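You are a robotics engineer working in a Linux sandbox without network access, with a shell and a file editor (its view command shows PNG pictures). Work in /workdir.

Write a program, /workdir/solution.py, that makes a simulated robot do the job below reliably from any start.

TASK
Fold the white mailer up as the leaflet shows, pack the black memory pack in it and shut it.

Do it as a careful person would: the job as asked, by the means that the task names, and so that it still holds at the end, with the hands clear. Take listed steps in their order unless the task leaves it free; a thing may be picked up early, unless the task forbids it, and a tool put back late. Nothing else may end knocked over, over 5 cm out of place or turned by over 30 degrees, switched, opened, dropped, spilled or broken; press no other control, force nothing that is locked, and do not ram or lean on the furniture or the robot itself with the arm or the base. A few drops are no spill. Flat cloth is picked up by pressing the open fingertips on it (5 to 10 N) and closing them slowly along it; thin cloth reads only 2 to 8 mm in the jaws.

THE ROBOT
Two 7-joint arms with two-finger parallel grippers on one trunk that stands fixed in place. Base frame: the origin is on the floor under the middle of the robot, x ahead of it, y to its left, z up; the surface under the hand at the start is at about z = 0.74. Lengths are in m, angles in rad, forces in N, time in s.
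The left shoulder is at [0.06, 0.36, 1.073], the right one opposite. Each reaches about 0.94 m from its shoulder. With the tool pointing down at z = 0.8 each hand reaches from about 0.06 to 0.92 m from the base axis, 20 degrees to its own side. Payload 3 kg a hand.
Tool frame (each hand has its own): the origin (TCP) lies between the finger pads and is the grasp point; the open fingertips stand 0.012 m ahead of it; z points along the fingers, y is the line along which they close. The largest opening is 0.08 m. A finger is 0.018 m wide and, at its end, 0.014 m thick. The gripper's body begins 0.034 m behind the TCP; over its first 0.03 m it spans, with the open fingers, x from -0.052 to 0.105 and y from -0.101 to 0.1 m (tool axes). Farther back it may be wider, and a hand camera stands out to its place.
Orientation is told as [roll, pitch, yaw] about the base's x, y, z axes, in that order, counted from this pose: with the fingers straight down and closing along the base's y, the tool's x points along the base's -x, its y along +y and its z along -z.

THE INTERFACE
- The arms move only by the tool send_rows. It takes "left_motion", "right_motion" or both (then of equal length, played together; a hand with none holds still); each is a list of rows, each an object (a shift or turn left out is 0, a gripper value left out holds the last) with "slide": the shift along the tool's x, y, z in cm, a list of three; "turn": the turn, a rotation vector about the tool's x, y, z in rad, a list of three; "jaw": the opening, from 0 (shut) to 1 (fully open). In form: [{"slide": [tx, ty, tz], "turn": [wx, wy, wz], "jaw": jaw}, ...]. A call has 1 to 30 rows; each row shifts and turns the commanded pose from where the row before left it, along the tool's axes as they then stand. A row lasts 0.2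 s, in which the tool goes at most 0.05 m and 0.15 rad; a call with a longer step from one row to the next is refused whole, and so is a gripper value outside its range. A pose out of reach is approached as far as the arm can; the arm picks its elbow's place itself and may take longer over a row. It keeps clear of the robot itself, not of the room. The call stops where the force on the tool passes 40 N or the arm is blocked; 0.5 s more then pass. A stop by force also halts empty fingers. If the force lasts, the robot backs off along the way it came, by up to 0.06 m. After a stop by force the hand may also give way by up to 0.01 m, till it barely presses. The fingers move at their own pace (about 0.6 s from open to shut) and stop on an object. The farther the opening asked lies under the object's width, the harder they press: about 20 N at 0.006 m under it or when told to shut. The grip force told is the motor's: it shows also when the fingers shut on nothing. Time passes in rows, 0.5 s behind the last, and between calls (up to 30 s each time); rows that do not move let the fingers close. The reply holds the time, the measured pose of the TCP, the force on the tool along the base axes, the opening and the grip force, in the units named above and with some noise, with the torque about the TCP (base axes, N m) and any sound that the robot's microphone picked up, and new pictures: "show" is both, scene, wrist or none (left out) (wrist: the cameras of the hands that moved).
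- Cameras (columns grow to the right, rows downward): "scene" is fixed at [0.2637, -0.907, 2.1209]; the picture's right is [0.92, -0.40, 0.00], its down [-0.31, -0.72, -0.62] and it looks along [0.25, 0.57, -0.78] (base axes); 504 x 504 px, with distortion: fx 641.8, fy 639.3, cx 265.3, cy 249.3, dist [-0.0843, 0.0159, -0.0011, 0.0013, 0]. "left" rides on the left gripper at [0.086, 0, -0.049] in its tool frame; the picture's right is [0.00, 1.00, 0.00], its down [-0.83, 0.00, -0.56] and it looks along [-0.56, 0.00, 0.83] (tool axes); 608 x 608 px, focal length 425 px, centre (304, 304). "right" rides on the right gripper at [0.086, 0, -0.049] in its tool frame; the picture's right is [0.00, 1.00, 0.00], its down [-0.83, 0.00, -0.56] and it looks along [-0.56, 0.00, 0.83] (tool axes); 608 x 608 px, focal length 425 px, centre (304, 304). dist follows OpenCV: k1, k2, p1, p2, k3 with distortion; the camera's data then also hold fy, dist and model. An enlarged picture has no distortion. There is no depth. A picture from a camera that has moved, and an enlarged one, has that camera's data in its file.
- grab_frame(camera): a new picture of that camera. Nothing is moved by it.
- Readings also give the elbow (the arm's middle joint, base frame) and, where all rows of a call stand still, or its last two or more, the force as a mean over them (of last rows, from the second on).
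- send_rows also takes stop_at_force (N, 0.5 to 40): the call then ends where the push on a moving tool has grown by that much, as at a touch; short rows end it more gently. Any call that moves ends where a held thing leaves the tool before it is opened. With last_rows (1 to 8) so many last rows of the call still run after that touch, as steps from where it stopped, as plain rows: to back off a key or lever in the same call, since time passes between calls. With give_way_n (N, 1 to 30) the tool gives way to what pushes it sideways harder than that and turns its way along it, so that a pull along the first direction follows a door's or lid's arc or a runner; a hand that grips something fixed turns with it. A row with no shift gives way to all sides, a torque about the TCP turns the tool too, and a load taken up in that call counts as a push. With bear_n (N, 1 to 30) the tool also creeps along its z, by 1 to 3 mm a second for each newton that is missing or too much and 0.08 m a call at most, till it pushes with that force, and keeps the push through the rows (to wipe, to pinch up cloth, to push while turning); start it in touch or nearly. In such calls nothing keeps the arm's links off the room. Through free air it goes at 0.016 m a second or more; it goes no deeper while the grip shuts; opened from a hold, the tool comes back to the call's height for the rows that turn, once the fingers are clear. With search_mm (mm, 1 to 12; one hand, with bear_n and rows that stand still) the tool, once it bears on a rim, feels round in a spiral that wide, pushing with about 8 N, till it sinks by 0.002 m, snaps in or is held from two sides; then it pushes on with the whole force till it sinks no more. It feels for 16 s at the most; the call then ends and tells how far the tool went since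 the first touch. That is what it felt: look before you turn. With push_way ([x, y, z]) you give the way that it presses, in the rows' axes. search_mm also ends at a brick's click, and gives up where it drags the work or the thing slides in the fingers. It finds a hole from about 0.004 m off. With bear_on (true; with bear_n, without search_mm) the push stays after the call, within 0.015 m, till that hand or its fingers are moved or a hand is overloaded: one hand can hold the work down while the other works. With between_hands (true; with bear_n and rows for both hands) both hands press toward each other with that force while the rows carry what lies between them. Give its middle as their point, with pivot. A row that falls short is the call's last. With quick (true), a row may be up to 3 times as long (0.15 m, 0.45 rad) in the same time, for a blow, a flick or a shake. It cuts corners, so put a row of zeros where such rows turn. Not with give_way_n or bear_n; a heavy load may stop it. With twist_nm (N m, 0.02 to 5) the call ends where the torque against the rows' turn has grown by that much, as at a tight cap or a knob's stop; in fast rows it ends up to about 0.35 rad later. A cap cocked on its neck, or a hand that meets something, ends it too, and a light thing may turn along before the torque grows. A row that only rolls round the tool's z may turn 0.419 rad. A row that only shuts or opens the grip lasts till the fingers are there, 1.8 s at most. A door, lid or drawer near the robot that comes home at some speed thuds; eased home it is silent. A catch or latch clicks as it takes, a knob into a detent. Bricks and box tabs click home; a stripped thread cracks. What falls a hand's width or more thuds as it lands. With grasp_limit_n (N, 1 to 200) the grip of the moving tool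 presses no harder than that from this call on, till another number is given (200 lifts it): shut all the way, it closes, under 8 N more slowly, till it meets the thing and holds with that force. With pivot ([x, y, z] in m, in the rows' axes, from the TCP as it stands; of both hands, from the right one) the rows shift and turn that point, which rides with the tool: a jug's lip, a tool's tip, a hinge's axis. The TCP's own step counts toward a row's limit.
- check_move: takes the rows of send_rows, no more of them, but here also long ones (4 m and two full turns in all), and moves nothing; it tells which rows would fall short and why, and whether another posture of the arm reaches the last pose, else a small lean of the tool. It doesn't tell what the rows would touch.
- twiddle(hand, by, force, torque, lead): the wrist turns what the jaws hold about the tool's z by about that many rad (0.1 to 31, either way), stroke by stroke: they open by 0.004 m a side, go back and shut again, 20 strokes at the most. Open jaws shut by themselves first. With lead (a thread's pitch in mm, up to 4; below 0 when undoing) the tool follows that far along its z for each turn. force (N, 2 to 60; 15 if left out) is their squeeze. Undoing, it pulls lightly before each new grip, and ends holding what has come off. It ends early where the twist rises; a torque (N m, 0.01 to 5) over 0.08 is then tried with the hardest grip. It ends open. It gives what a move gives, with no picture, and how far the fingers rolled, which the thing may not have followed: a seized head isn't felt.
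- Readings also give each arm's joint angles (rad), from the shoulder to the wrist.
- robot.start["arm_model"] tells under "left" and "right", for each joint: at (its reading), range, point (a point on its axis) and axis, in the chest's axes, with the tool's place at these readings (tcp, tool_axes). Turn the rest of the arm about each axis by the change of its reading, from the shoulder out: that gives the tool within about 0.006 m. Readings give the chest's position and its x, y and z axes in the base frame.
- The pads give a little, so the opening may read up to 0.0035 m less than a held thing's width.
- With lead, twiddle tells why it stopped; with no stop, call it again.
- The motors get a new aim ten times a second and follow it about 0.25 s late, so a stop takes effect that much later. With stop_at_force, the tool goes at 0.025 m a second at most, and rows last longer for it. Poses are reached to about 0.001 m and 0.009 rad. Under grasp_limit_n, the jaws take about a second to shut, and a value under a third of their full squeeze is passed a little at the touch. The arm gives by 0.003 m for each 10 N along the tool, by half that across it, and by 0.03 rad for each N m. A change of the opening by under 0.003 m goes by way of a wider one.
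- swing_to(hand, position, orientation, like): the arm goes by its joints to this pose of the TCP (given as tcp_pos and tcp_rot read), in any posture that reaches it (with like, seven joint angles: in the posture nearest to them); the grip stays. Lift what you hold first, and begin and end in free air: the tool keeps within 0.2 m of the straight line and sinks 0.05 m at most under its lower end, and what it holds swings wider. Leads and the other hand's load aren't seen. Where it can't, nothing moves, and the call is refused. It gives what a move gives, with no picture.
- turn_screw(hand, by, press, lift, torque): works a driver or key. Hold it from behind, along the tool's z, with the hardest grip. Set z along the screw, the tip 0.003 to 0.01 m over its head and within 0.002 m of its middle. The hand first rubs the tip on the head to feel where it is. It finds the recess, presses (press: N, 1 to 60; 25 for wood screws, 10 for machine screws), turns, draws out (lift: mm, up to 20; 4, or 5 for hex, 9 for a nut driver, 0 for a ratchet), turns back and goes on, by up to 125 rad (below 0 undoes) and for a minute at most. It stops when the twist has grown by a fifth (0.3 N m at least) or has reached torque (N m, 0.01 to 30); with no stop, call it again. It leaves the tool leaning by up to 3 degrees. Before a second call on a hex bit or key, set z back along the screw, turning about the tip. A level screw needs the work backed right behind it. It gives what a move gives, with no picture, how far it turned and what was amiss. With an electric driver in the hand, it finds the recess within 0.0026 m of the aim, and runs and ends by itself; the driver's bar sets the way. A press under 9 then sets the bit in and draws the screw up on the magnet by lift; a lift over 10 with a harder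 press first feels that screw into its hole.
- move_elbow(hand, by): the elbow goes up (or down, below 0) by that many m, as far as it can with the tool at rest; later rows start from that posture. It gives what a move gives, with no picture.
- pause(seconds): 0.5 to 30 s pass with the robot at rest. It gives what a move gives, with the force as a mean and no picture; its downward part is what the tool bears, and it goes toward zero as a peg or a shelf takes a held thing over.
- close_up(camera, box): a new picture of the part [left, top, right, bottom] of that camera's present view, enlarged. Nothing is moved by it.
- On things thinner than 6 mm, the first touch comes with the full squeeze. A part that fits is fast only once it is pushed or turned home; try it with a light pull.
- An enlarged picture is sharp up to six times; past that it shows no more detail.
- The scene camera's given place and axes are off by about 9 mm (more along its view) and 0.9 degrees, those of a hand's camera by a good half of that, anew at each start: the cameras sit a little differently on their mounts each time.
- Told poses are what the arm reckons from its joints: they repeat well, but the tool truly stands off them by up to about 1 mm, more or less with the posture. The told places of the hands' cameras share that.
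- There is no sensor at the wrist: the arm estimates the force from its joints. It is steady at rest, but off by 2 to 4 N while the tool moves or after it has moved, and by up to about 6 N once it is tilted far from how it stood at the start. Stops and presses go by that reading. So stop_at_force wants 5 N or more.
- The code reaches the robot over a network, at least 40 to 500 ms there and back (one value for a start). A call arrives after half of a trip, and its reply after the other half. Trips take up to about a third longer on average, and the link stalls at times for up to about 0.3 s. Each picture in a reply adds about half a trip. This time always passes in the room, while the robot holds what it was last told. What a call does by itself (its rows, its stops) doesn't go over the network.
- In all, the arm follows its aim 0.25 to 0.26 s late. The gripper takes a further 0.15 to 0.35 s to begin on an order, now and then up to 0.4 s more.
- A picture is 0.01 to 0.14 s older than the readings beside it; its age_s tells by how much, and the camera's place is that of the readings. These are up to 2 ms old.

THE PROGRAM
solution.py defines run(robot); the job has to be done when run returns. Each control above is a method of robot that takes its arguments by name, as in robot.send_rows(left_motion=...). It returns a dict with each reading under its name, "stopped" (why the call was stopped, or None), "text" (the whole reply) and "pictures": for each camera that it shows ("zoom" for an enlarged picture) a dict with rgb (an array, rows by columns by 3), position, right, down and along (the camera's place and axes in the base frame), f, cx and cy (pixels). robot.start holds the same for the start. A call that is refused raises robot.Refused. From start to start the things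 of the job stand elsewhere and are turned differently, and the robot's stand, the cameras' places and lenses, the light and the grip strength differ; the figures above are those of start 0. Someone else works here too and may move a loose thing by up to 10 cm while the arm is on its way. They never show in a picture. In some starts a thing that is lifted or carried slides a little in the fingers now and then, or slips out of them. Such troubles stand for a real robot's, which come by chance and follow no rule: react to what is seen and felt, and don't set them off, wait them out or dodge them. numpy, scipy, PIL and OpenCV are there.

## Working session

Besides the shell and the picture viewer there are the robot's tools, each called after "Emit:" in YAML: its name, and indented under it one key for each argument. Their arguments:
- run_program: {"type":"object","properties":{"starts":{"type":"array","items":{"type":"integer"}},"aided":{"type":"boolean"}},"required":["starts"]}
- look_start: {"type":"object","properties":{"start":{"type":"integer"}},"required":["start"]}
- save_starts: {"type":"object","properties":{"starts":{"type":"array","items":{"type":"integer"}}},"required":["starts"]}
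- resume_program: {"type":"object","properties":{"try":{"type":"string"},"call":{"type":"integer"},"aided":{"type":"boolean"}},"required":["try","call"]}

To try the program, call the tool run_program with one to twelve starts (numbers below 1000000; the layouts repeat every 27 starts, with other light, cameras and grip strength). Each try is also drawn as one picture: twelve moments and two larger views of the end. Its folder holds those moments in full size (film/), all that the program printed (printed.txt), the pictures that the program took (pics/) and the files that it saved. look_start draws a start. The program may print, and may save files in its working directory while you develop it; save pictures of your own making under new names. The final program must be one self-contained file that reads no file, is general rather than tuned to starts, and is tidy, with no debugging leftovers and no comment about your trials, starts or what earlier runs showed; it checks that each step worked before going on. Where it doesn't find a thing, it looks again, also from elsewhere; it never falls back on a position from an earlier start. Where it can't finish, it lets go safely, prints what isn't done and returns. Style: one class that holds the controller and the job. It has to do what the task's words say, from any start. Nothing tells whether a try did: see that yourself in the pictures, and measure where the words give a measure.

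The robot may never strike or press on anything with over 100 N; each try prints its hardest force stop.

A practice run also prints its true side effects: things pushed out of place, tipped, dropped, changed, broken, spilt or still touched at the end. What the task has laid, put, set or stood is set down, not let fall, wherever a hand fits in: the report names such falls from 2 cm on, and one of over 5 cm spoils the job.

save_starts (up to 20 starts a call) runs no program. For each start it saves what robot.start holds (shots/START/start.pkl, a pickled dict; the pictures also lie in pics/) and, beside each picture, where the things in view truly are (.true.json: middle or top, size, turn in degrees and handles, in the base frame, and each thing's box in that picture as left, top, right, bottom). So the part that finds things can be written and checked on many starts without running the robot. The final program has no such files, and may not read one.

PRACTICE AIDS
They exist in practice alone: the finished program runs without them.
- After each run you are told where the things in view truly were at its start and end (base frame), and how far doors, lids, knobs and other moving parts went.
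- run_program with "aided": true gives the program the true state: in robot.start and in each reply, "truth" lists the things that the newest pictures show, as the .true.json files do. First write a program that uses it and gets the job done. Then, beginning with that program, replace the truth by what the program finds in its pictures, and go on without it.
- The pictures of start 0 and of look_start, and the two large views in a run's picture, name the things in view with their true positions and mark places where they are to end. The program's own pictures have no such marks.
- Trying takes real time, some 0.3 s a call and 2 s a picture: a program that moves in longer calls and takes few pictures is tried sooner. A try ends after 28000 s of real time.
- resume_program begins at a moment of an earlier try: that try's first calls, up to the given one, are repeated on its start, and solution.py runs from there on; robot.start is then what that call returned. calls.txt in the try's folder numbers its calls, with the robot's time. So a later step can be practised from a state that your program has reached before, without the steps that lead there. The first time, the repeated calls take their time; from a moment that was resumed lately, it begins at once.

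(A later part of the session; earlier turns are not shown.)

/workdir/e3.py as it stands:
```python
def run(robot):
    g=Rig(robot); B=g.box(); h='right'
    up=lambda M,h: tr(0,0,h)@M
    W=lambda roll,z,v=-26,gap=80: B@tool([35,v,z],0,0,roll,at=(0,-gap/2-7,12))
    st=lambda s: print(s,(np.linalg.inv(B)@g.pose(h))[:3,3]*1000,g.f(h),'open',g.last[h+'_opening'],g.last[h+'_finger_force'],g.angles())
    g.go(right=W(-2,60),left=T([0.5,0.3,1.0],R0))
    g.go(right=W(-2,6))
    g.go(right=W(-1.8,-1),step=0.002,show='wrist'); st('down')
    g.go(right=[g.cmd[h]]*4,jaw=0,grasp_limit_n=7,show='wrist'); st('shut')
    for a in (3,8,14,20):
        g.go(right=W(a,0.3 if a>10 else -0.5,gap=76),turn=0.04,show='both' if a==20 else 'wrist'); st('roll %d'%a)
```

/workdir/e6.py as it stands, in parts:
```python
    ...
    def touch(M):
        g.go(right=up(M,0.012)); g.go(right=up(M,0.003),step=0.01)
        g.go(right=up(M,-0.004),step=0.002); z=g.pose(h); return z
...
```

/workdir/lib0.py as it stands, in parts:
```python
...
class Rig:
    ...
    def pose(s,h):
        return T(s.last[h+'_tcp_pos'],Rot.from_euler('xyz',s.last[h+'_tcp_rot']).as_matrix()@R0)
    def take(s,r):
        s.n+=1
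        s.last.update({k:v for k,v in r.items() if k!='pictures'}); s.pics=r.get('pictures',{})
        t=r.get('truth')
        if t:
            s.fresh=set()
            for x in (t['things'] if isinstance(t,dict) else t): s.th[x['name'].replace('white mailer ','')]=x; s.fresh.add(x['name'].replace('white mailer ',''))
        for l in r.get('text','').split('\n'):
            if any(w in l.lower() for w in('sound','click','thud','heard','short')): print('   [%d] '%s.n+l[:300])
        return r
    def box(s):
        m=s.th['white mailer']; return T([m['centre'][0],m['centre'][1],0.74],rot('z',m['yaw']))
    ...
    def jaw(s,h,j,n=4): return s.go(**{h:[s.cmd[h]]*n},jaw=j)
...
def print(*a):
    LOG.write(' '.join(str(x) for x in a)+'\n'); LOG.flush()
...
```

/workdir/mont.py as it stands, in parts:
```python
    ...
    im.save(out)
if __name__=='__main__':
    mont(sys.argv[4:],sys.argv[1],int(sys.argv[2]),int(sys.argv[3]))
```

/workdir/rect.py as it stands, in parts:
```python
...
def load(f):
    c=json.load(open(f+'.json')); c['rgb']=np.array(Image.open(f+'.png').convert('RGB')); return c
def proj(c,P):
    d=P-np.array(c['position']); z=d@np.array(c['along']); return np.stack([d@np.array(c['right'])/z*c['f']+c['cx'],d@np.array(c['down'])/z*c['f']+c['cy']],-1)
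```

```bash
cd /workdir
python3 - <<'E'
import json,glob
for s in range(27):
    th={}
    for f in glob.glob(f'shots/{s}/pics/*.true.json'):
        for t in json.load(open(f))['things']: th.setdefault(t['name'],t)
    m=th.get('white mailer');p=th.get('black memory pack');k=th.get('steel stick')
    oth=[(n,t['centre']) for n,t in th.items() if 'centre' in t and 'mailer' not in n and 'pack' not in n]
    ymin=min([c[1] for n,c in oth if c[1]>m['centre'][1]] or [9]) if m else None
    print(s,m and m['centre'][:2],m and m['yaw'],'pack',p and p['centre'][:2],p and p['yaw'],'stick',k and k['centre'][:2],'edge',k and round(k['centre'][0]-0.238,3),ymin,[ (n,t.get('centre')) for n,t in th.items() if 'leaf' in n or 'tray' in n or 'cloth' in n or 'card' in n])
E
python3 -c "
import mujoco,os
print(mujoco.__version__)
for b in ('osmesa','egl'):
    os.system('MUJOCO_GL=%s python3 -c \"import mujoco;m=mujoco.MjModel.from_xml_string(\\\"<mujoco/>\\\");r=mujoco.Renderer(m);print(\\\"ok\\\")\" 2>&1 | tail -1'%b)
"; which gcc g++ cc clang; python3 -c "import numba" 
```

```text
0 [0.645, 0.003] 93.0 pack [0.607, 0.264] 13.0 stick [0.713, 0.436] edge 0.475 0.362 []
1 [0.515, -0.163] -112.0 pack [0.671, 0.127] -149.0 stick None edge None 0.312 [('yellow polishing cloth', [0.641, -0.546, 0.761])]
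2 [0.535, -0.092] -70.0 pack [0.568, 0.196] 103.0 stick [0.613, 0.436] edge 0.375 0.362 []
3 [0.609, -0.179] 151.0 pack [0.567, 0.094] 168.0 stick [0.613, 0.286] edge 0.375 0.212 []
4 [0.509, -0.034] -86.0 pack [0.559, 0.238] 174.0 stick [0.563, 0.436] edge 0.325 0.362 []
5 [0.472, -0.108] -170.0 pack [0.465, 0.084] -112.0 stick [0.563, 0.286] edge 0.325 0.212 []
6 [0.616, -0.159] -119.0 pack [0.519, 0.146] 119.0 stick None edge None 0.362 []
7 [0.499, -0.076] -103.0 pack [0.61, 0.164] 77.0 stick [0.563, 0.436] edge 0.325 0.362 []
8 [0.532, -0.033] -176.0 pack [0.534, 0.125] -132.0 stick [0.563, 0.486] edge 0.325 0.412 []
9 [0.583, -0.166] -47.0 pack [0.581, 0.131] -34.0 stick None edge None 9 [('grey cloth tray', [0.44, -0.492, 0.753]), ('yellow polishing cloth', [0.692, -0.496, 0.761])]
10 [0.576, 0.022] 162.0 pack [0.431, 0.258] 32.0 stick [0.563, 0.486] edge 0.325 0.412 [('mailer leaflet', [0.881, 0.085, 0.873])]
11 [0.524, -0.167] 160.0 pack [0.647, 0.034] -32.0 stick [0.613, 0.286] edge 0.375 0.212 []
12 [0.472, -0.123] -100.0 pack [0.448, 0.191] -105.0 stick [0.563, 0.436] edge 0.325 0.362 []
13 [0.637, -0.237] -163.0 pack [0.579, 0.109] -19.0 stick None edge None 9 [('grey cloth tray', [0.54, -0.642, 0.753])]
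14 [0.628, -0.258] 46.0 pack [0.788, 0.005] 179.0 stick None edge None 0.228 []
15 [0.614, -0.21] -123.0 pack [0.605, 0.102] -60.0 stick [0.713, 0.286] edge 0.475 0.212 []
16 [0.535, -0.226] -69.0 pack [0.569, 0.096] 52.0 stick [0.613, 0.336] edge 0.375 0.262 []
17 [0.591, -0.177] 175.0 pack [0.53, 0.088] -44.0 stick [0.613, 0.336] edge 0.375 0.262 []
18 [0.57, -0.038] -143.0 pack [0.637, 0.205] 93.0 stick None edge None 0.377 []
19 [0.523, -0.202] 162.0 pack [0.618, 0.053] -127.0 stick [0.613, 0.286] edge 0.375 0.212 []
20 [0.588, -0.134] -28.0 pack [0.444, 0.168] -55.0 stick [0.563, 0.336] edge 0.325 0.262 []
21 [0.507, -0.101] -91.0 pack [0.454, 0.156] 110.0 stick None edge None 9 []
22 [0.597, -0.253] -150.0 pack [0.535, 0.048] -29.0 stick None edge None 0.262 [('grey cloth tray', [0.44, -0.592, 0.753])]
23 [0.487, -0.066] -118.0 pack [0.462, 0.175] 152.0 stick [0.563, 0.436] edge 0.325 0.362 []
24 [0.499, -0.156] -122.0 pack [0.703, 0.018] 76.0 stick None edge None 0.212 []
25 [0.5, -0.09] -111.0 pack [0.673, 0.083] 50.0 stick [0.613, 0.336] edge 0.375 0.262 []
26 [0.594, -0.12] -178.0 pack [0.563, 0.139] 50.0 stick [0.663, 0.286] edge 0.425 0.212 []
3.10.0sh: line 1: mujoco/: No such file or directory
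sh: line 1: mujoco/: No such file or directory
which: no gcc in (/usr/local/sbin:/usr/local/bin:/usr/sbin:/usr/bin:/sbin:/bin)
which: no g++ in (/usr/local/sbin:/usr/local/bin:/usr/sbin:/usr/bin:/sbin:/bin)
which: no cc in (/usr/local/sbin:/usr/local/bin:/usr/sbin:/usr/bin:/sbin:/bin)
which: no clang in (/usr/local/sbin:/usr/local/bin:/usr/sbin:/usr/bin:/sbin:/bin)
Traceback (most recent call last):
  File "<string>", line 1, in <module>
    import numba
ModuleNotFoundError: No module named 'numba'
```

```bash
cd /workdir
cat > /tmp/g.py <<'E'
import mujoco
m=mujoco.MjModel.from_xml_string("<mujoco/>")
r=mujoco.Renderer(m);print("ok")
E
for b in osmesa egl; do MUJOCO_GL=$b python3 /tmp/g.py 2>&1 | tail -1; done; python3 - <<'E'
import pickle,json
s=pickle.load(open('/workdir/shots/4/start.pkl','rb'))
print(json.dumps(s['arm_model'])[:3000])
E
```

```text
AttributeError: 'NoneType' object has no attribute 'glGetError'
AttributeError: 'NoneType' object has no attribute 'eglQueryString'
{"left": {"at": [0.06964, 0.04136, -0.02286, 2.2061, 0.00087, 0.89396, 0.04608], "range": [[-2.86234, 2.86234], [-1.72788, 1.72788], [-2.86234, 2.86234], [0.10472, 3.03687], [-2.86234, 2.86234], [-0.57596, 3.12414], [-3.64774, 2.07694]], "point": [[0.06, 0.36, 0.0], [0.06, 0.36, 0.0], [0.073, 0.3591, 0.3157], [0.1554, 0.3552, 0.3123], [0.506, 0.339, 0.1362], [0.506, 0.339, 0.1362], [0.594, 0.3349, 0.0292]], "axis": [[0.0, 0.0, -1.0], [0.0696, 0.9976, 0.0], [-0.0412, 0.0029, -0.9991], [0.0468, 0.9989, 0.0009], [-0.7788, 0.0359, 0.6262], [0.0462, 0.9989, 0.0002], [-0.0002, -0.0002, 1.0]], "slides": [false, false, false, false, false, false, false], "tcp": [0.594, 0.335, -0.0708], "tool_axes": [[-1.0, 0.0001, -0.0002], [0.0001, 1.0, 0.0002], [0.0002, 0.0002, -1.0]]}, "right": {"at": [0.38118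, -0.03316, 0.08029, 2.26003, 0.00332, 0.9149, 0.45867], "range": [[-2.86234, 2.86234], [-1.72788, 1.72788], [-2.86234, 2.86234], [0.10472, 3.03687], [-2.86234, 2.86234], [-0.57596, 3.12414], [-3.64774, 2.07694]], "point": [[0.06, -0.36, 0.0], [0.06, -0.36, 0.0], [0.0503, -0.3639, 0.3158], [0.1241, -0.3272, 0.3185], [0.4418, -0.1697, 0.1496], [0.4418, -0.1697, 0.1496], [0.5207, -0.1307, 0.0426]], "axis": [[0.0, 0.0, 1.0], [-0.372, 0.9282, 0.0], [-0.0307, -0.0123, 0.9995], [-0.4453, 0.8954, -0.0027], [0.7102, 0.3513, -0.6101], [-0.4434, 0.8963, 0.0], [-0.0003, -0.0001, -1.0]], "slides": [false, false, false, false, false, false, false], "tcp": [0.5206, -0.1307, -0.0574], "tool_axes": [[-1.0, -0.0007, 0.0003], [-0.0007, 1.0, -0.0001], [-0.0003, -0.0001, -1.0]]}}
```

```bash
cd /workdir && cat rect.py; cat > topv.py <<'E'
import numpy as np, cv2, json, sys
def cam(f):
    d=json.load(open(f.replace('.png','.json'))); return d
def proj(d,P):
    Q=(P-np.array(d['position']))@np.array([d['right'],d['down'],d['along']]).T
    x,y=Q[...,0]/Q[...,2],Q[...,1]/Q[...,2]
    k=d.get('dist') or [0]*5
    r2=x*x+y*y; s=1+k[0]*r2+k[1]*r2*r2+k[4]*r2**3
    xd=x*s+2*k[2]*x*y+k[3]*(r2+2*x*x); yd=y*s+k[2]*(r2+2*y*y)+2*k[3]*x*y
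    bad=(Q[...,2]<0.01)|(r2>1.5)
    return np.where(bad,-1,d['f']*xd+d['cx']).astype('f4'),np.where(bad,-1,d.get('fy',d['f'])*yd+d['cy']).astype('f4')
def top(f,res=0.003):
    X,Y=np.meshgrid(np.arange(1.15,0.2,-res),np.arange(0.55,-0.65,-res),indexing='ij')
    u,v=proj(cam(f),np.dstack([X,Y,X*0+0.74]))
    im=cv2.remap(cv2.imread(f),u,v,cv2.INTER_LINEAR)
    for x in np.arange(0.3,1.11,0.1): cv2.line(im,(0,int((1.15-x)/res)),(8,int((1.15-x)/res)),(0,255,255)); cv2.putText(im,'%.1f'%x,(10,int((1.15-x)/res)+4),0,0.35,(0,255,255))
    for y in np.arange(-0.6,0.51,0.2): cv2.putText(im,'%.1f'%y,(int((0.55-y)/res)-10,im.shape[0]-3),0,0.35,(0,255,255))
    return im
if __name__=='__main__':
    ims=[]
    for s in map(int,sys.argv[1:]):
        im=top(f'shots/{s}/pics/000_scene.png'); cv2.putText(im,str(s),(180,20),0,0.7,(0,0,255),2); ims.append(im)
    while len(ims)%4: ims.append(ims[0]*0)
    cv2.imwrite('v/a.png',np.vstack([np.hstack(ims[i:i+4]) for i in range(0,len(ims),4)]))
E
python3 topv.py 0 1 2 3 4 5 6 7 8 9 10 11 12 13 14 15
```

```text
import json,numpy as np,cv2
from PIL import Image
def load(f):
    c=json.load(open(f+'.json')); c['rgb']=np.array(Image.open(f+'.png').convert('RGB')); return c
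def proj(c,P):
    d=P-np.array(c['position']); z=d@np.array(c['along']); return np.stack([d@np.array(c['right'])/z*c['f']+c['cx'],d@np.array(c['down'])/z*c['f']+c['cy']],-1)
```

View /workdir/v/a.png

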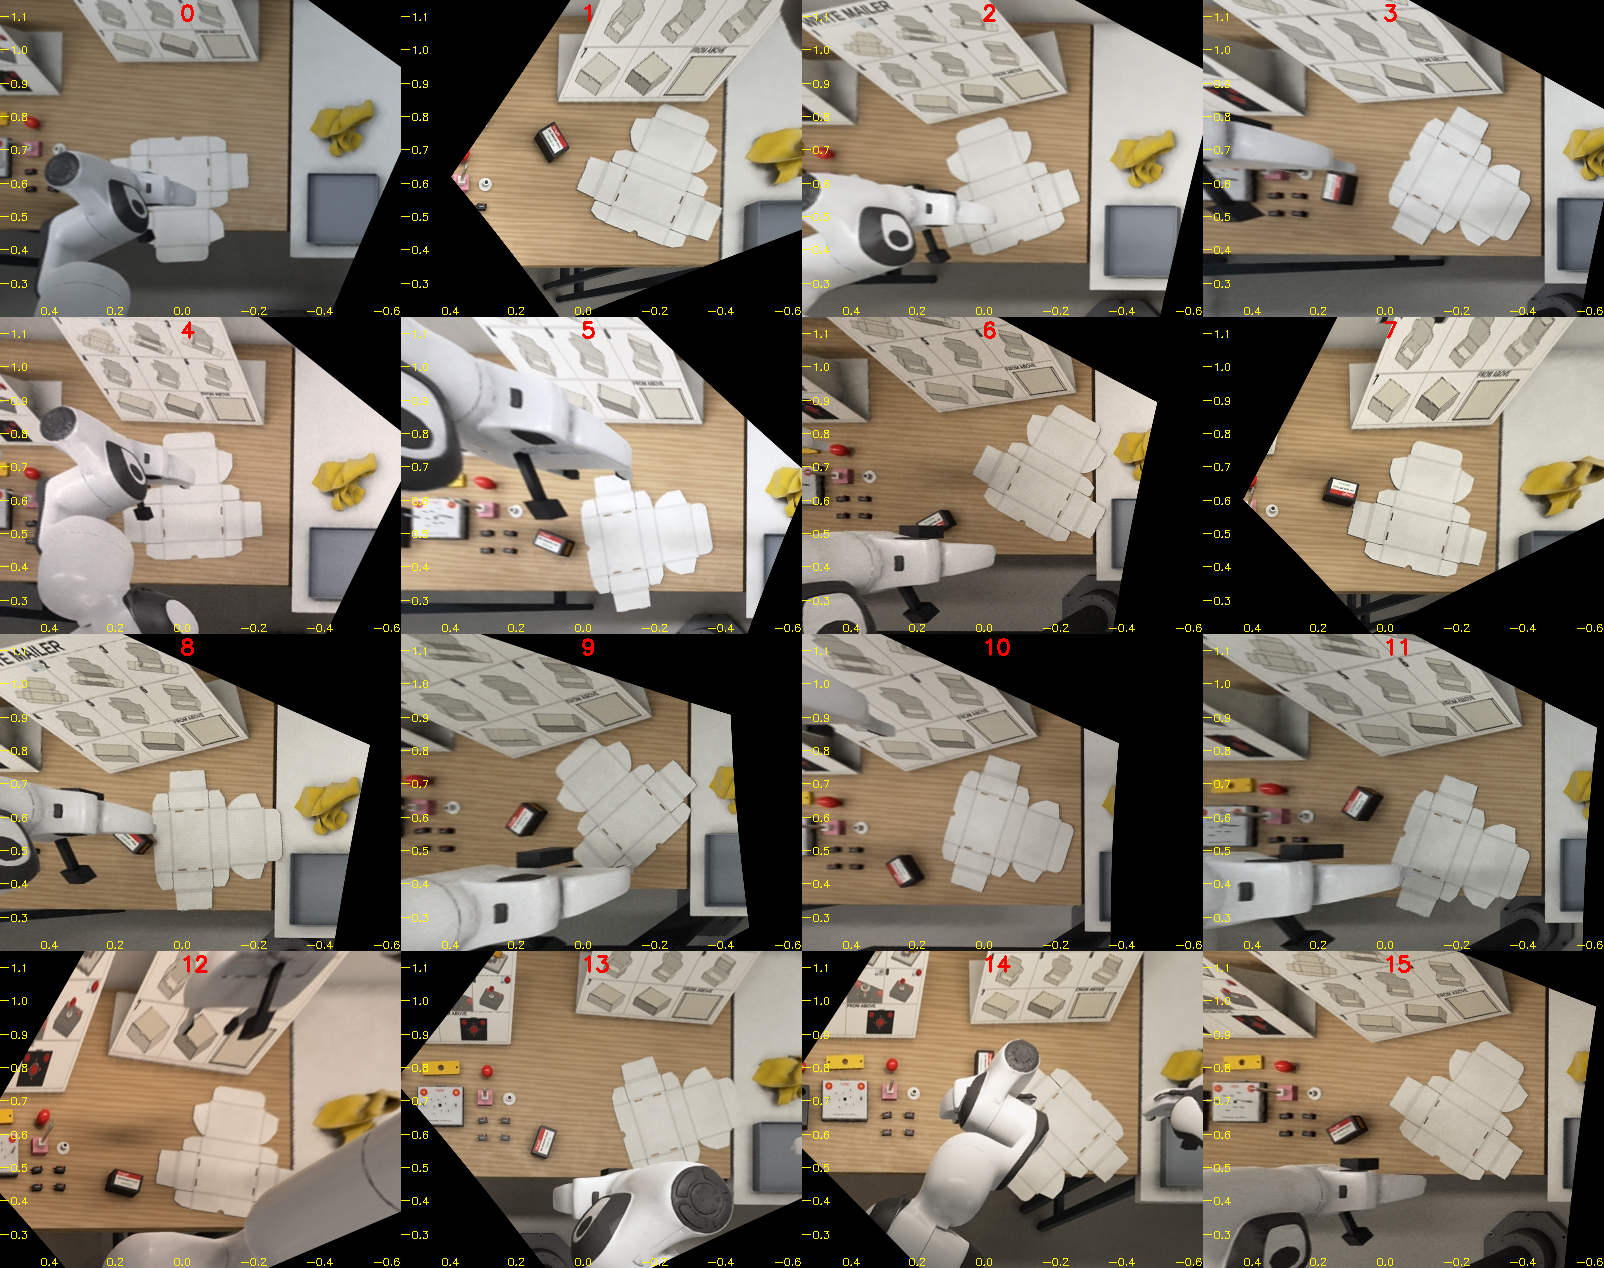

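```bash
cd /workdir
cat > msim.py <<'E'
"""Own approximate model of the mailer and two floating hands (dev only)."""
import numpy as np, mujoco, cv2, pickle
from scipy.spatial.transform import Rotation as Rot
R0=np.diag([-1.,1.,-1.])
def mir(p,su=1,sv=1): return [(su*a,sv*b) for a,b in p]
def rect(a,b,c,d): return [(a,c),(b,c),(b,d),(a,d)]
EAR=[(90,59.5),(139,59.5),(142.7,63.5),(142.7,92),(117.5,106),(90,107.7)]
WING=[(82,112.5),(89,113.2),(96.2,117),(104.5,124.2),(111.8,133.2),(116.8,141),(126,158.2),(126,197.5),(82.8,213)]
TUCK=[(-77.2,219.2),(77.2,219.2)]+[(56.2+21*np.cos(a),245+21*np.sin(a)) for a in np.linspace(0,np.pi/2,5)]+[(-56.2-21*np.cos(a),245+21*np.sin(a)) for a in np.linspace(np.pi/2,0,5)]
P={'base':(None,(0,0),None,0,[rect(-85,85,-56.5,56.5)]+[mir(r,s) for s in(1,-1) for r in(rect(89.2,93.2,-56.5,56.5),rect(85,89.2,-18,18),rect(85,89.2,41.5,56.5),rect(85,89.2,-56.5,-41.5))]),
 'front wall':('base',(0,-56.5),(0,-1),181,[rect(-90.5,90.5,-109.5,-56.5)]),
 'back wall':('base',(0,56.5),(0,1),181,[rect(-90.5,90.5,56.5,109.6)]),
 'lid':('back wall',(0,109.6),(0,1),165,[rect(-82.5,82.5,109.6,219.2)]),
 'tuck flap':('lid',(0,219.2),(0,1),154,[TUCK])}
for n,s in(('right',1),('left',-1)):
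    P[n+' front ear']=('front wall',(90*s,-83),(s,0),48,[mir(EAR,s,-1)])
    P[n+' back ear']=('back wall',(90*s,83),(s,0),48,[mir(EAR,s)])
    P[n+' outer wall']=('base',(93.2*s,0),(s,0),113,[mir(rect(93.2,146.3,-58.2,58.2),s)])
    P[n+' wall top']=(n+' outer wall',(146.3*s,0),(s,0),108,[mir(rect(146.3,153.2,-54,54),s)])
    P[n+' inner wall']=(n+' wall top',(153.2*s,0),(s,0),108,[mir(q,s) for q in([(153.2,-54),(204.5,-51),(204.5,51),(153.2,54)],rect(204.5,207.6,19,40),rect(204.5,207.6,-40,-19))])
    P[n+' lid wing']=('lid',(82*s,160),(s,0),100,[mir(WING,s)])
HAND={'body':[(x*a,y*b,z) for x,y,z in((17,97,-34),(24,102,-45),(31.6,102,-85),(31.6,60,-104)) for a in(1,-1) for b in(1,-1)],
 'side':[(x,y,z) for x in(-52,-30) for y in(-16,16) for z in(-44,-86)],
 'cam':[(x,y,z) for x in(72,109) for y in(-21,21) for z in(-47,-85)],
 'mount':[(x,y,z) for x in(30,90) for y in(-10,10) for z in(-85,-100)],
 'wrist':[(46*np.cos(a),46*np.sin(a),z) for a in np.arange(12)*np.pi/6 for z in(-104,-270)]}
FING=[(x*a,y,z) for x,w,z in((8.7,11.5,12.1),(8.9,17,-6),(10.5,26,-36)) for a in(1,-1) for y in(0,w)]
def build(pose,mu,pack,edge):
    meshes=[]
    def mesh(v):
        meshes.append('<mesh name="m%d" vertex="%s"/>'%(len(meshes),' '.join('%.5f'%(x/1000) for p in v for x in p))); return 'm%d'%(len(meshes)-1)
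    def body(n):
        par,o,d,L,polys=P[n]
        if par is None: s='<body name="base" pos="%g %g 0.7415" euler="0 0 %g"><freejoint/>'%pose
        else:
            po=P[par][1]; s='<body name="%s" pos="%g %g 0"><joint name="%s" axis="%g %g 0" damping="%g" armature="2e-5"/>'%(n,(o[0]-po[0])/1000,(o[1]-po[1])/1000,n,d[1],-d[0],L*4e-5)
        for q in polys:
            q=np.array(q,float)-o; lo,hi=q.min(0),q.max(0)
            if len(q)==4 and len(set(q[:,0].round(3)))==2 and len(set(q[:,1].round(3)))==2:
                s+='<geom class="card" type="box" pos="%g %g 0" size="%g %g 0.0015"/>'%(*((lo+hi)/2000),*((hi-lo)/2000))
            else: s+='<geom class="card" type="mesh" mesh="%s"/>'%mesh([(a,b,z) for a,b in q for z in(-1.5,1.5)])
        return s+''.join(body(k) for k in P if P[k][0]==n)+'</body>'
    hands=act=eq=''
    for h in('left','right'):
        hands+='<body name="%s" gravcomp="1"><inertial pos="0 0 0" mass="1" diaginertia=".01 .01 .01"/>'%h
        for i,(t,ax) in enumerate([('slide','1 0 0'),('slide','0 1 0'),('slide','0 0 1'),('hinge','0 0 1'),('hinge','0 1 0'),('hinge','1 0 0')]):
            k=2400 if i<3 else 33
            hands+='<joint name="%s%d" type="%s" axis="%s" damping="%g"/>'%(h,i,t,ax,k*0.06); act+='<position name="%s%d" joint="%s%d" kp="%g"/>'%(h,i,h,i,k)
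        hands+='<body name="%s tool" euler="0 180 0" gravcomp="1">'%h+''.join('<geom name="%s %s" class="hand" type="mesh" mesh="%s"/>'%(h,k,mesh(v)) for k,v in HAND.items())
        for s in(1,-1):
            hands+='<body name="%s f%d" gravcomp="1"><joint name="%sf%d" type="slide" axis="0 %d 0" range="0 0.04" damping="60" armature="0.1"/><geom name="%s finger%d" class="hand" rgba=".25 .25 .3 1" type="mesh" mesh="%s"/></body>'%(h,s,h,s,s,h,s,mesh([(x,y*s,z) for x,y,z in FING]))
        hands+='</body></body>'
        act+='<position name="%sj" joint="%sf1" kp="13000" forcerange="-40 40"/>'%(h,h)
        eq+='<joint joint1="%sf1" joint2="%sf-1" solref="0.004 1"/>'%(h,h)
    b=body('base')
    return '''<mujoco><option timestep="0.001" integrator="implicitfast" cone="elliptic" impratio="10"/><default><geom friction="%g 0.002 0.0001" solref="0.003 1" solimp="0.98 0.995 0.001"/>
<default class="card"><geom density="130" rgba=".95 .95 .9 1" contype="1" conaffinity="3"/></default><default class="hand"><geom density="10" rgba=".5 .6 .8 1" contype="2" conaffinity="1"/></default></default>
<asset>%s</asset><worldbody><geom name="table" type="box" pos="%g 0 0.69" size="0.6 1 0.05" rgba=".7 .5 .3 1" contype="1" conaffinity="3"/>%s%s
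<body name="pack" pos="%g %g 0.753" euler="0 0 %g"><freejoint/><geom name="pack" type="box" size="0.044 0.026 0.013" mass="0.08" rgba=".15 .15 .15 1" contype="1" conaffinity="3"/></body></worldbody><actuator>%s</actuator><equality>%s</equality></mujoco>'''%(mu,''.join(meshes),edge+0.6,b,hands,*pack,act,eq)
class Sim:
    class Refused(Exception): pass
    H=('left','right')
    def __init__(s,pose=(0.55,-0.1,-90),mu=0.6,pack=(0.55,0.3,0),edge=0.2,my=1.38):
        s.m=m=mujoco.MjModel.from_xml_string(build(pose,mu,pack,edge)); s.d=d=mujoco.MjData(m)
        s.names=[k for k in P if k!='base']; s.jid=np.array([m.joint(k).id for k in s.names]); s.qa=m.jnt_qposadr[s.jid]; s.da=m.jnt_dofadr[s.jid]
        s.My=np.array([P[k][3] for k in s.names])/1000*my; s.mx=np.zeros(len(s.names)); s.th0=s.mx.copy()
        s.cmd={}; s.jaw={}; s.jnow={}; s.shots=[]; s.touch={}; s.peak=0; s.zoff=np.zeros(3)
        for h,p in(('left',[0.595,0.32,1]),('right',[0.5,-0.13,1])):
            M=np.eye(4); M[:3,:3]=R0; M[:3,3]=p; s.cmd[h]=M; s.jaw[h]=s.jnow[h]=0.04
            for i in range(3): d.joint(h+str(i)).qpos=p[i]
            d.joint(h+'f1').qpos=d.joint(h+'f-1').qpos=0.04
        s.aim=dict(s.cmd); s.run(0.2); s.start=s.read()
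    def ctl(s,h,M):
        a=s.m.actuator(h+'0').id; e=Rot.from_matrix(M[:3,:3]@R0).as_euler('ZYX'); e[0]=s.d.ctrl[a+3]+(e[0]-s.d.ctrl[a+3]+np.pi)%(2*np.pi)-np.pi
        return np.r_[M[:3,3],e]
    def force(s,h):
        a=s.m.actuator(h+'0').id; v=s.m.joint(h+'0').dofadr[0]
        return s.d.qfrc_constraint[v:v+3].copy()
    def run(s,T,to=None,stop=None):
        m,d=s.m,s.d; n=max(1,int(round(T/0.01))); A={h:s.ctl(h,s.aim[h]) for h in s.H}
        if to: s.aim={**s.aim,**to}
        B={h:s.ctl(h,s.aim[h]) for h in s.H}; aid={h:m.actuator(h+'0').id for h in s.H}
        for k in range(n):
            for h in s.H:
                d.ctrl[aid[h]:aid[h]+6]=A[h]+(B[h]-A[h])*(k+1)/n
                s.jnow[h]+=np.clip(s.jaw[h]-s.jnow[h],-0.00067,0.00067); d.ctrl[aid[h]+6]=s.jnow[h]-(0.003 if s.jaw[h]<1e-4 else 0)
            th=np.degrees(d.qpos[s.qa]); s.mx=np.maximum(s.mx,abs(th)); e=np.maximum(13,7.8+0.4*s.mx)
            s.th0=np.clip(s.th0,th-e,th+e)
            c=(abs(th)>15)&((0.6*th-s.th0)*np.sign(th)>0); s.th0[c]+=(0.6*th-s.th0)[c]*0.01/3.5
            K=s.My/np.radians(e); m.jnt_stiffness[s.jid]=K; m.qpos_spring[s.qa]=np.radians(s.th0); m.dof_frictionloss[s.da]=K*0.012
            mujoco.mj_step(m,d,10)
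            for h in s.H:
                F=s.force(h); f=np.linalg.norm(F); s.peak=max(s.peak,f)
                if stop is not None:
                    s.ff[h]+=(F-s.ff[h])*0.2
                    if np.linalg.norm(s.ff[h])>40: return 'force limit on '+h
                    if h in stop and np.linalg.norm(s.ff[h]-s.f0[h])>stop[h]: return 'touch'
        for c in d.contact[:d.ncon]:
            g=[m.geom(x).name or m.body(m.geom_bodyid[x]).name for x in(c.geom1,c.geom2)]
            if any(x.endswith((' body',' side',' cam',' mount',' wrist')) for x in g): s.touch[' / '.join(sorted(g))]=1
    def pose(s,h):
        b=s.d.body(h+' tool'); M=np.eye(4); M[:3,:3]=b.xmat.reshape(3,3); M[:3,3]=b.xpos; return M
    def read(s,stopped=None):
        d=s.d; r={'stopped':stopped,'clock':d.time,'text':('MODEL touch: '+', '.join(s.touch)) if s.touch else '','pictures':{}}; s.touch={}
        for h in s.H:
            M=s.pose(h); r[h+'_tcp_pos']=M[:3,3].copy(); r[h+'_tcp_rot']=Rot.from_matrix(M[:3,:3]@R0).as_euler('xyz'); r[h+'_force']=s.force(h).round(1)
            r[h+'_opening']=float(d.joint(h+'f1').qpos[0]+d.joint(h+'f-1').qpos[0]); r[h+'_finger_force']=abs(float(d.actuator(h+'j').force[0]))/2
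        def th(n,b):
            b=d.body(b); R=b.xmat.reshape(3,3); return {'name':n,'centre':[round(float(x),4) for x in b.xpos],'yaw':round(float(np.degrees(np.arctan2(R[1,0],R[0,0]))),1),'tilt':round(float(np.degrees(np.arccos(min(1,R[2,2])))),1)}
        r['truth']=[th('white mailer','base'),th('black memory pack','pack')]+[{'name':'white mailer '+k,'now':round(float(np.degrees(d.qpos[q])),1)} for k,q in zip(s.names,s.qa)]
        return r
    def send_rows(s,left_motion=None,right_motion=None,show=None,stop_at_force=None,**kw):
        W={h:r for h,r in(('left',left_motion),('right',right_motion)) if r}; why=None
        s.f0={h:s.force(h) for h in s.H}; s.ff={h:s.force(h) for h in s.H}; stop={h:stop_at_force for h in W} if stop_at_force else {}
        for i in range(len(next(iter(W.values())))):
            T=0.2
            for h,rows in W.items():
                r=rows[i]; D=np.eye(4); D[:3,3]=np.array(r.get('slide',[0,0,0]))/100; D[:3,:3]=Rot.from_rotvec(r.get('turn',[0,0,0])).as_matrix(); s.cmd[h]=s.cmd[h]@D
                if 'jaw' in r: s.jaw[h]=r['jaw']*0.04
                if stop_at_force: T=max(T,np.linalg.norm(D[:3,3])/0.025)
            why=s.run(T,{h:s.cmd[h] for h in W},stop)
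            if why:
                for h in W: s.cmd[h]=s.aim[h]=s.pose(h)
                break
        s.run(0.5); return s.read(why)
    def pause(s,seconds): s.run(seconds); return s.read()
    def grab_frame(s,camera): return s.read()
    def view(s,az=-60,el=30,dist=0.55,n=380,at=(0,0.02,0.06),label=''):
        b=s.d.body('base'); R=b.xmat.reshape(3,3); yaw=np.arctan2(R[1,0],R[0,0]); a=np.radians(az)+yaw; e=np.radians(el)
        c=np.r_[b.xpos[:2],0.74]+Rot.from_euler('z',yaw).apply(at); f=-np.array([np.cos(a)*np.cos(e),np.sin(a)*np.cos(e),np.sin(e)]); r=np.cross(f,[0,0,1]); r/=np.linalg.norm(r); dn=np.cross(f,r); eye=c-f*1.5
        zb=np.full((n,n),9.); im=np.zeros((n,n,3)); im[:]=(.3,.45,.6); F=n/dist*1.5
        from scipy.spatial import ConvexHull
        for g in range(s.m.ngeom):
            if s.m.geom(g).name=='table': continue
            if s.m.geom_type[g]==7: k=s.m.geom_dataid[g]; V=s.m.mesh_vert[s.m.mesh_vertadr[k]:s.m.mesh_vertadr[k]+s.m.mesh_vertnum[k]]
            else: V=np.array([(x,y,z) for x in(1,-1) for y in(1,-1) for z in(1,-1)])*s.m.geom_size[g]
            V=(V@s.d.geom_xmat[g].reshape(3,3).T+s.d.geom_xpos[g]-eye)@np.array([r,dn,f]).T; Hh=ConvexHull(V)
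            for t,q in zip(Hh.simplices,Hh.equations):
                if q[3]<=0: continue
                p=V[t,:2]/V[t,2:]*F+n/2; mk=np.zeros((n,n),'u1'); cv2.fillConvexPoly(mk,np.round(p*16).astype('i4'),1,8,4); yy,xx=np.nonzero(mk)
                z=np.clip(-q[3]/(q[0]*(xx-n/2)/F+q[1]*(yy-n/2)/F+q[2]),V[t,2].min(),V[t,2].max()); o=z<zb[yy,xx]
                zb[yy[o],xx[o]]=z[o]; im[yy[o],xx[o]]=s.m.geom_rgba[g,2::-1]*(0.62+0.38*(q[:3]@[-0.45,-0.65,-0.6]))
        ed=(abs(cv2.Laplacian(np.minimum(zb,2.2),-1))>0.003); im[ed]*=0.5
        im=(np.clip(im,0,1)*255).astype('u1'); cv2.putText(im,str(label),(4,14),0,0.5,(255,255,255)); s.shots.append(im)
    def sheet(s,f='v/a.png',cols=4):
        ims=s.shots[:]; s.shots=[]
        if not ims: return
        while len(ims)%cols: ims.append(ims[0]*0)
        cv2.imwrite(f,np.vstack([np.hstack(ims[i:i+cols]) for i in range(0,len(ims),cols)]))
    def save(s,f): pickle.dump({**s.__dict__,'shots':[]},open(f,'wb'))
    @staticmethod
    def load(f):
        s=Sim.__new__(Sim); s.__dict__=pickle.load(open(f,'rb')); s.start=s.read(); return s
if __name__=='__main__':
    import time; s=Sim(); t=time.time(); s.pause(5); print(time.time()-t,s.d.ncon,s.m.body_subtreemass[s.m.body('base').id]); s.view(); s.view(-90,89); s.sheet()
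E
python3 msim.py
```

```text
0.8659658432006836 120 0.04125166991349524
```

```bash
cd /workdir && cat > lib1.py <<'E'
import numpy as np
from scipy.spatial.transform import Rotation as Rot
R0=np.diag([-1.,1.,-1.])
np.set_printoptions(precision=4,suppress=True,linewidth=200)
def rot(axis,deg): return Rot.from_euler(axis,deg,degrees=True).as_matrix()
def T(p,R):
    M=np.eye(4); M[:3,:3]=R; M[:3,3]=p; return M
def tr(*p): return T(p,np.eye(3))
def sin(d): return np.sin(np.radians(d))
def cos(d): return np.cos(np.radians(d))
def interp(A,B,s):
    w=Rot.from_matrix(A[:3,:3].T@B[:3,:3]).as_rotvec()
    return T(A[:3,3]+(B[:3,3]-A[:3,3])*s, A[:3,:3]@Rot.from_rotvec(w*s).as_matrix())
def gap(A,B):
    return np.linalg.norm(A[:3,3]-B[:3,3]), Rot.from_matrix(A[:3,:3].T@B[:3,:3]).magnitude()
def hand(p,cam,lu=0,lv=0,at=(0,0,12.1)):
    """box-frame pose (mm): tool point `at` lies at p, camera side toward cam, top of the hand leaning by lu,lv degrees toward +u,+v"""
    R=Rot.from_rotvec(np.radians([-lv,lu,0])).as_matrix()@rot('z',cam-180)@R0
    return T(np.array(p,float)-R@np.array(at,float),R)
def tips(a,b,lean,x=-8.7):
    """tip corners (tool x) of the -y finger at a and the +y finger at b; lean toward the camera"""
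    a=np.array(a,float); b=np.array(b,float); y=(b-a)/np.linalg.norm(b-a)
    z=np.array([0,0,-1.]); z-=y*(z@y); z/=np.linalg.norm(z)
    R=np.c_[np.cross(y,z),y,z]@rot('y',-lean)
    return T((a+b)/2-R@[x,0,12.1],R)
def up(M,h): return tr(0,0,h)@M
class Rig:
    """poses in mm; A = the hand that works, B = the other; side=+1: A is the right hand; side=-1 mirrors everything"""
    def __init__(s,robot):
        s.r=robot; s.last=dict(robot.start); s.cmd={h:s.pose(h) for h in('left','right')}; s.th={}; s.n=0; s.fresh=set(); s.take(robot.start); s.n=0; s.side=1; s.model=hasattr(robot,'view'); s.locate()
    def pose(s,h):
        return T(np.array(s.last[h+'_tcp_pos'])*1000,Rot.from_euler('xyz',s.last[h+'_tcp_rot']).as_matrix()@R0)
    def take(s,r):
        s.n+=1
        s.last.update({k:v for k,v in r.items() if k!='pictures'}); s.pics=r.get('pictures',{})
        t=r.get('truth')
        if t:
            s.fresh=set()
            for x in (t['things'] if isinstance(t,dict) else t): s.th[x['name'].replace('white mailer ','')]=x; s.fresh.add(x['name'].replace('white mailer ',''))
        for l in r.get('text','').split('\n'):
            if any(w in l.lower() for w in('sound','click','thud','heard','short','out of reach','model')): print('   [%d] '%s.n+l[:250])
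        return r
    def locate(s,cam=None):
        if cam: s.take(s.r.grab_frame(camera=cam))
        m=s.th['white mailer']; s.box=T([m['centre'][0]*1000,m['centre'][1]*1000,740],rot('z',m['yaw']))
    def h(s,k): return 'right' if (k=='A')==(s.side>0) else 'left'
    def world(s,M): return s.box@np.diag([s.side,1,1,1.])@M@np.diag([1,s.side,1,1.])
    def local(s,M): return np.diag([s.side,1,1,1.])@np.linalg.inv(s.box)@M@np.diag([1,s.side,1,1.])
    def at(s,k,p=(0,0,12.1)): return (s.local(s.pose(s.h(k)))@[*p,1])[:3]
    def aim(s,k): return s.local(s.cmd[s.h(k)])
    def f(s,k): return np.array(s.last[s.h(k)+'_force'])@s.box[:3,:3]*[s.side,1,1]
    def st(s,label,view=None):
        m=s.th['white mailer']; d=(np.r_[np.array(m['centre'][:2])*1000,740]-s.box[:3,3])@s.box[:3,:3]; ab=lambda k:''.join(w[0] for w in k.split())
        print('[%d] %.0fs %s A%s F%s B%s F%s box d%s %.1f tilt %s | '%(s.n,s.last['clock'],label,s.at('A').round(0),s.f('A').round(0),s.at('B').round(0),s.f('B').round(0),d[:2].round(1),(m['yaw']-np.degrees(np.arctan2(s.box[1,0],s.box[0,0]))+180)%360-180,m['tilt'])+' '.join('%s %.0f'%(ab(k),s.th[k]['now']) for k in sorted(s.fresh) if 'now' in s.th[k] and abs(s.th[k]['now'])>0.9 and (not hasattr(s,'only') or any(o in k for o in s.only))))
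        if s.model and view is not False: s.r.view(label=label,**(view or getattr(s,'vw',{})))
    def rows(s,h,poses,jaw):
        out=[]; A=s.cmd[h]
        for B in poses:
            D=np.linalg.inv(A)@B
            row={'slide':[float(x) for x in D[:3,3]/10],'turn':[float(x) for x in Rot.from_matrix(D[:3,:3]).as_rotvec()]}
            if jaw is not None: row['jaw']=float(jaw/80)
            out.append(row); A=B
        return out
    def go(s,A=None,B=None,step=40,turn=0.12,ja=None,jb=None,show=None,**kw):
        w={s.h(k):[s.world(M) for M in (p if isinstance(p,list) else [p])] for k,p in(('A',A),('B',B)) if p is not None}; jaw={s.h('A'):ja,s.h('B'):jb}
        N=max(len(p) for p in w.values())
        for h in w: w[h]=w[h]+[w[h][-1]]*(N-len(w[h]))
        path={h:[] for h in w}; prev={h:s.cmd[h] for h in w}
        for i in range(N):
            n=max(1,max(int(np.ceil(max(gap(prev[h],w[h][i])[0]/step,gap(prev[h],w[h][i])[1]/turn)-1e-6)) for h in w))
            for h in w:
                path[h]+=[interp(prev[h],w[h][i],(k+1)/n) for k in range(n)]; prev[h]=w[h][i]
        n=len(next(iter(path.values())))
        for a in range(0,n,30):
            args={h+'_motion':s.rows(h,path[h][a:a+30],jaw[h]) for h in w}
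            if show and a+30>=n: args['show']=show
            r=s.take(s.r.send_rows(**args,**kw))
            for h in w: s.cmd[h]=path[h][min(a+30,n)-1]
            if r['stopped'] or 'bear_n' in kw or 'out of reach' in r['text']:
                if r['stopped'] and not 'stop_at_force' in kw: print('   [%d] stopped:'%s.n,r['stopped'][:90])
                for h in w: s.cmd[h]=s.pose(h)
                break
        return r
    def wait(s,t): return s.take(s.r.pause(seconds=t))
    def look(s,c): return s.take(s.r.grab_frame(camera=c if c=='scene' else s.h(c)))
    def grip(s,k,j,n=4,**kw): return s.go(**{k:[s.aim(k)]*n,'j'+k.lower():j},**kw)
    def press(s,k,M,force):
        """come down on pose M (touching) and push with force, with no sideways load"""
        s.go(**{k:up(M,3)},step=20); f0=s.f(k); s.go(**{k:up(M,-force/2.4*0.7)},step=2)
        for i in range(2):
            d=s.f(k)-f0; s.go(**{k:tr(d[0]/5,d[1]/5,(d[2]-force)/2.6)@s.aim(k)},step=2)
E
cat > steps.py <<'E'
def stepB(g):
    """front wall; A = left hand pushes"""
    g.side=-1; g.only=('front',); g.vw=dict(az=0,el=8,dist=0.4,at=(0,-0.03,0.1))
    H=hand([0,12,3],90,0,25,at=(8.7,0,12.1))
    W=lambda va,za,vb,zb,lean=0: tips([28,va,za],[-28,vb,zb],lean)
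    g.go(A=up(W(-120,0,-120,0),60),B=up(H,60),ja=44,jb=80)
    g.press('B',H,17); g.st('hold',False)
    g.go(A=[W(-116,8,-120,8),W(-114,1,-120,1.5)],step=10); g.go(A=W(-112,0.3,-120,1),step=1)
    g.go(A=W(-104.5,0,-111.5,1),step=1); g.st('touch',False)
    g.go(A=[W(-104.5+0.1*z,z,-112+0.1*z,1.2+z*0.1) for z in np.arange(1.5,9.1,1.5)],show=g.show); g.st('lift')
    g.go(A=[W(-103.5-k*0.2,9,-111+k*1.4,2.0) for k in range(1,7)],show=g.show); g.st('swap',False)
    def arc(t,l=20,inter=0,below=8):
        r=53-inter; v,z=-56.5-r*cos(t)+sin(t),1.5+r*sin(t)+cos(t); a=max(t,90-l)
        v+=below*cos(a); z-=below*sin(a)
        return W(v,z,v,z,l)
    g.go(A=[arc(t,l,i) for t,l,i in((12,0,4.5),(20,5,4),(30,12,3),(45,20,1))],step=3,turn=0.04,show=g.show); g.st('45')
    g.go(A=[arc(t) for t in range(50,121,5)],step=10,show=g.show); g.st('120')
    g.go(B=[up(g.aim('B'),12),tr(0,60,60)@g.aim('B')],step=20)
    g.go(A=[arc(t,20-(t-120)/2) for t in np.linspace(122,g.topB,8)],step=3,show=g.show); g.st('150')
    g.wait(8)
    g.go(A=[arc(t,5,-2) for t in np.linspace(g.topB,85,8)]+[tr(0,-15,40)@arc(85,5)],step=15,show=g.show); g.st('free')
def stepA(g):
    """back wall; A = right hand pushes, B holds the left flap"""
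    g.side=1; g.only=('back','lid','tuck','front wall','outer'); g.vw=dict(az=0,el=8,dist=0.62,at=(0,0.06,0.15))
    H=hand([-170,0,3],180,-20,0,at=(8.7,0,12.1))
    W=lambda va,za,vb,zb,lean=0: tips([12,va,za],[-44,vb,zb],-lean,8.7)
    g.go(A=up(g.aim('A'),60),B=up(g.aim('B'),60))
    g.go(A=up(W(280,0,280,0),100),B=up(H,100),ja=44,jb=80)
    g.press('B',H,17)
    g.go(A=[W(275,8,277,8),W(272,1,277,1.5)],step=20); g.go(A=W(269,0.3,276,1),step=1)
    g.go(A=W(263.5,0,270,1),step=1); g.st('touch',False)
    g.go(A=[W(263.5-0.06*z,z,270-0.06*z,1.2+z*0.15) for z in np.arange(2,18.1,2)],show=g.show); g.st('lift')
    g.go(A=[W(262.5+k*0.4,18,269-k*1.5,4) for k in range(1,6)],show=g.show); g.st('swap',False)
    def arc(t,l,inter=0,below=14):
        r=209.5-inter; v,z=56.5+r*cos(t),1.5+r*sin(t); a=max(t,90-l)
        v-=below*cos(a)-1.5*sin(t); z-=below*sin(a)+1.5*cos(t)
        return W(v,z,v,z,l)
    g.go(A=[arc(t,l,i) for t,l,i in((6,0,3),(10,6,3),(15,12,3),(20,18,3),(27,20,3),(35,20,3),(45,20,2))],step=10,turn=0.05,show=g.show); g.st('45')
    g.go(A=[arc(t,20,1) for t in range(50,91,5)],step=20,show=g.show); g.st('90')
    g.go(A=[arc(t,max(0,20-(t-90)/2),1) for t in np.linspace(95,g.topA,13)],step=20,show=g.show); g.st('150')
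    g.wait(8); g.look('A'); g.st('held',False)
    g.go(A=[arc(t,0,-2) for t in np.linspace(g.topA,84,12)]+[tr(0,15,40)@arc(84,0)],step=30,show=g.show); g.st('free')
    g.go(B=up(g.aim('B'),70),step=20)
Rig.show=None; Rig.topB=153; Rig.topA=157
E
cat > mrun.py <<'E'
"""python3 mrun.py from_ckpt|new to_ckpt step [step...]"""
import sys,time,os
from msim import Sim
exec(open('lib1.py').read()); exec(open('steps.py').read())
os.makedirs('ck',exist_ok=True); t=time.time()
s=Sim() if sys.argv[1]=='new' else Sim.load('ck/'+sys.argv[1])
g=Rig(s); g.cmd={h:T(M[:3,3]*1000,M[:3,:3]) for h,M in s.cmd.items()}; s.peak=0
try:
    for st in sys.argv[3:]: g.locate(); exec(st if '(' in st or '=' in st else 'step%s(g)'%st)
finally:
    s.sheet(); s.save('ck/'+sys.argv[2]); print('peak %.0f N, %.0f s'%(s.peak,time.time()-t))
E
python3 mrun.py new A B A
```

```text
[5] 10s hold A[   0. -129.   60.] F[-0.  0.  0.] B[-0.  4.  7.] F[-0.  0. 17.] box d[0. 0.] 0.0 tilt 0.0 | 
[8] 15s touch A[   1. -121.    1.] F[  1. -11.   1.] B[0. 5. 7.] F[-0.  1. 17.] box d[0.  0.8] -0.2 tilt 0.0 | 
[9] 16s lift A[   2. -120.    5.] F[  1. -10.  -2.] B[0. 5. 7.] F[-0.  2. 17.] box d[0.  1.2] -0.3 tilt 0.0 | fw 9
[10] 18s swap A[  -1. -117.    5.] F[ -1. -11.  -2.] B[-0.  5.  7.] F[-0.  3. 17.] box d[0.3 2. ] 0.1 tilt 0.0 | fw 8
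[11] 22s 45 A[  -0. -101.   29.] F[-1. -8.  1.] B[-0.  5.  7.] F[-0.  2. 17.] box d[0.2 2.1] 0.1 tilt 0.0 | fw 42
[12] 25s 120 A[ -0. -43.  39.] F[ 0. -4.  5.] B[-0.  5.  7.] F[-0.  2. 17.] box d[0.2 2.1] 0.1 tilt 0.0 | fw 118
[14] 30s 150 A[  0. -25.  21.] F[ 0. -0.  0.] B[-0. 64. 60.] F[-0.  0.  0.] box d[ 0.2 62.5] 0.0 tilt 0.0 | fw 66
[16] 41s free A[  0. -83.  86.] F[-0.  0.  0.] B[-0. 64. 60.] F[-0.  0.  0.] box d[ 0.2 63.4] 0.0 tilt 0.0 | fw 64
[25] 57s touch A[-14. 277.   1.] F[2. 5. 0.] B[-162.   -0.    6.] F[-0. -0. 17.] box d[-0. -1.] -0.3 tilt 0.0 | fw 64
[26] 59s lift A[-14. 276.  11.] F[ 2.  3. -0.] B[-162.   -0.    6.] F[-0. -1. 17.] box d[-0.2 -1.7] -0.4 tilt 0.0 | bw 3 fw 64 l 3 tf 1
[27] 61s swap A[-16. 272.  11.] F[0. 0. 0.] B[-162.   -0.    6.] F[-0. -1. 17.] box d[-0.2 -2.1] -0.5 tilt 0.0 | fw 64
[28] 66s 45 A[-16. 208. 131.] F[0. 0. 0.] B[-162.   -0.    6.] F[-0. -0. 17.] box d[-0.2 -2.1] -0.6 tilt 0.0 | fw 64
[29] 68s 90 A[-16.  66. 193.] F[0. 0. 0.] B[-162.   -0.    6.] F[-0. -0. 17.] box d[-0.2 -2.1] -0.6 tilt 0.0 | fw 64
[30] 71s 150 A[ -16. -113.   79.] F[0. 0. 0.] B[-162.   -0.    6.] F[-0. -0. 17.] box d[-0.2 -2.1] -0.6 tilt 0.0 | fw 64
[32] 80s held A[ -16. -113.   79.] F[0. 0. 0.] B[-162.   -0.    6.] F[ 0.  0. 17.] box d[-0.2 -2.1] -0.6 tilt 0.0 | fw 64
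[33] 83s free A[-16. 104. 236.] F[0. 0. 0.] B[-162.   -0.    6.] F[ 0.  0. 17.] box d[-0.2 -2.1] -0.6 tilt 0.0 | fw 64
peak 21 N, 48 s
```

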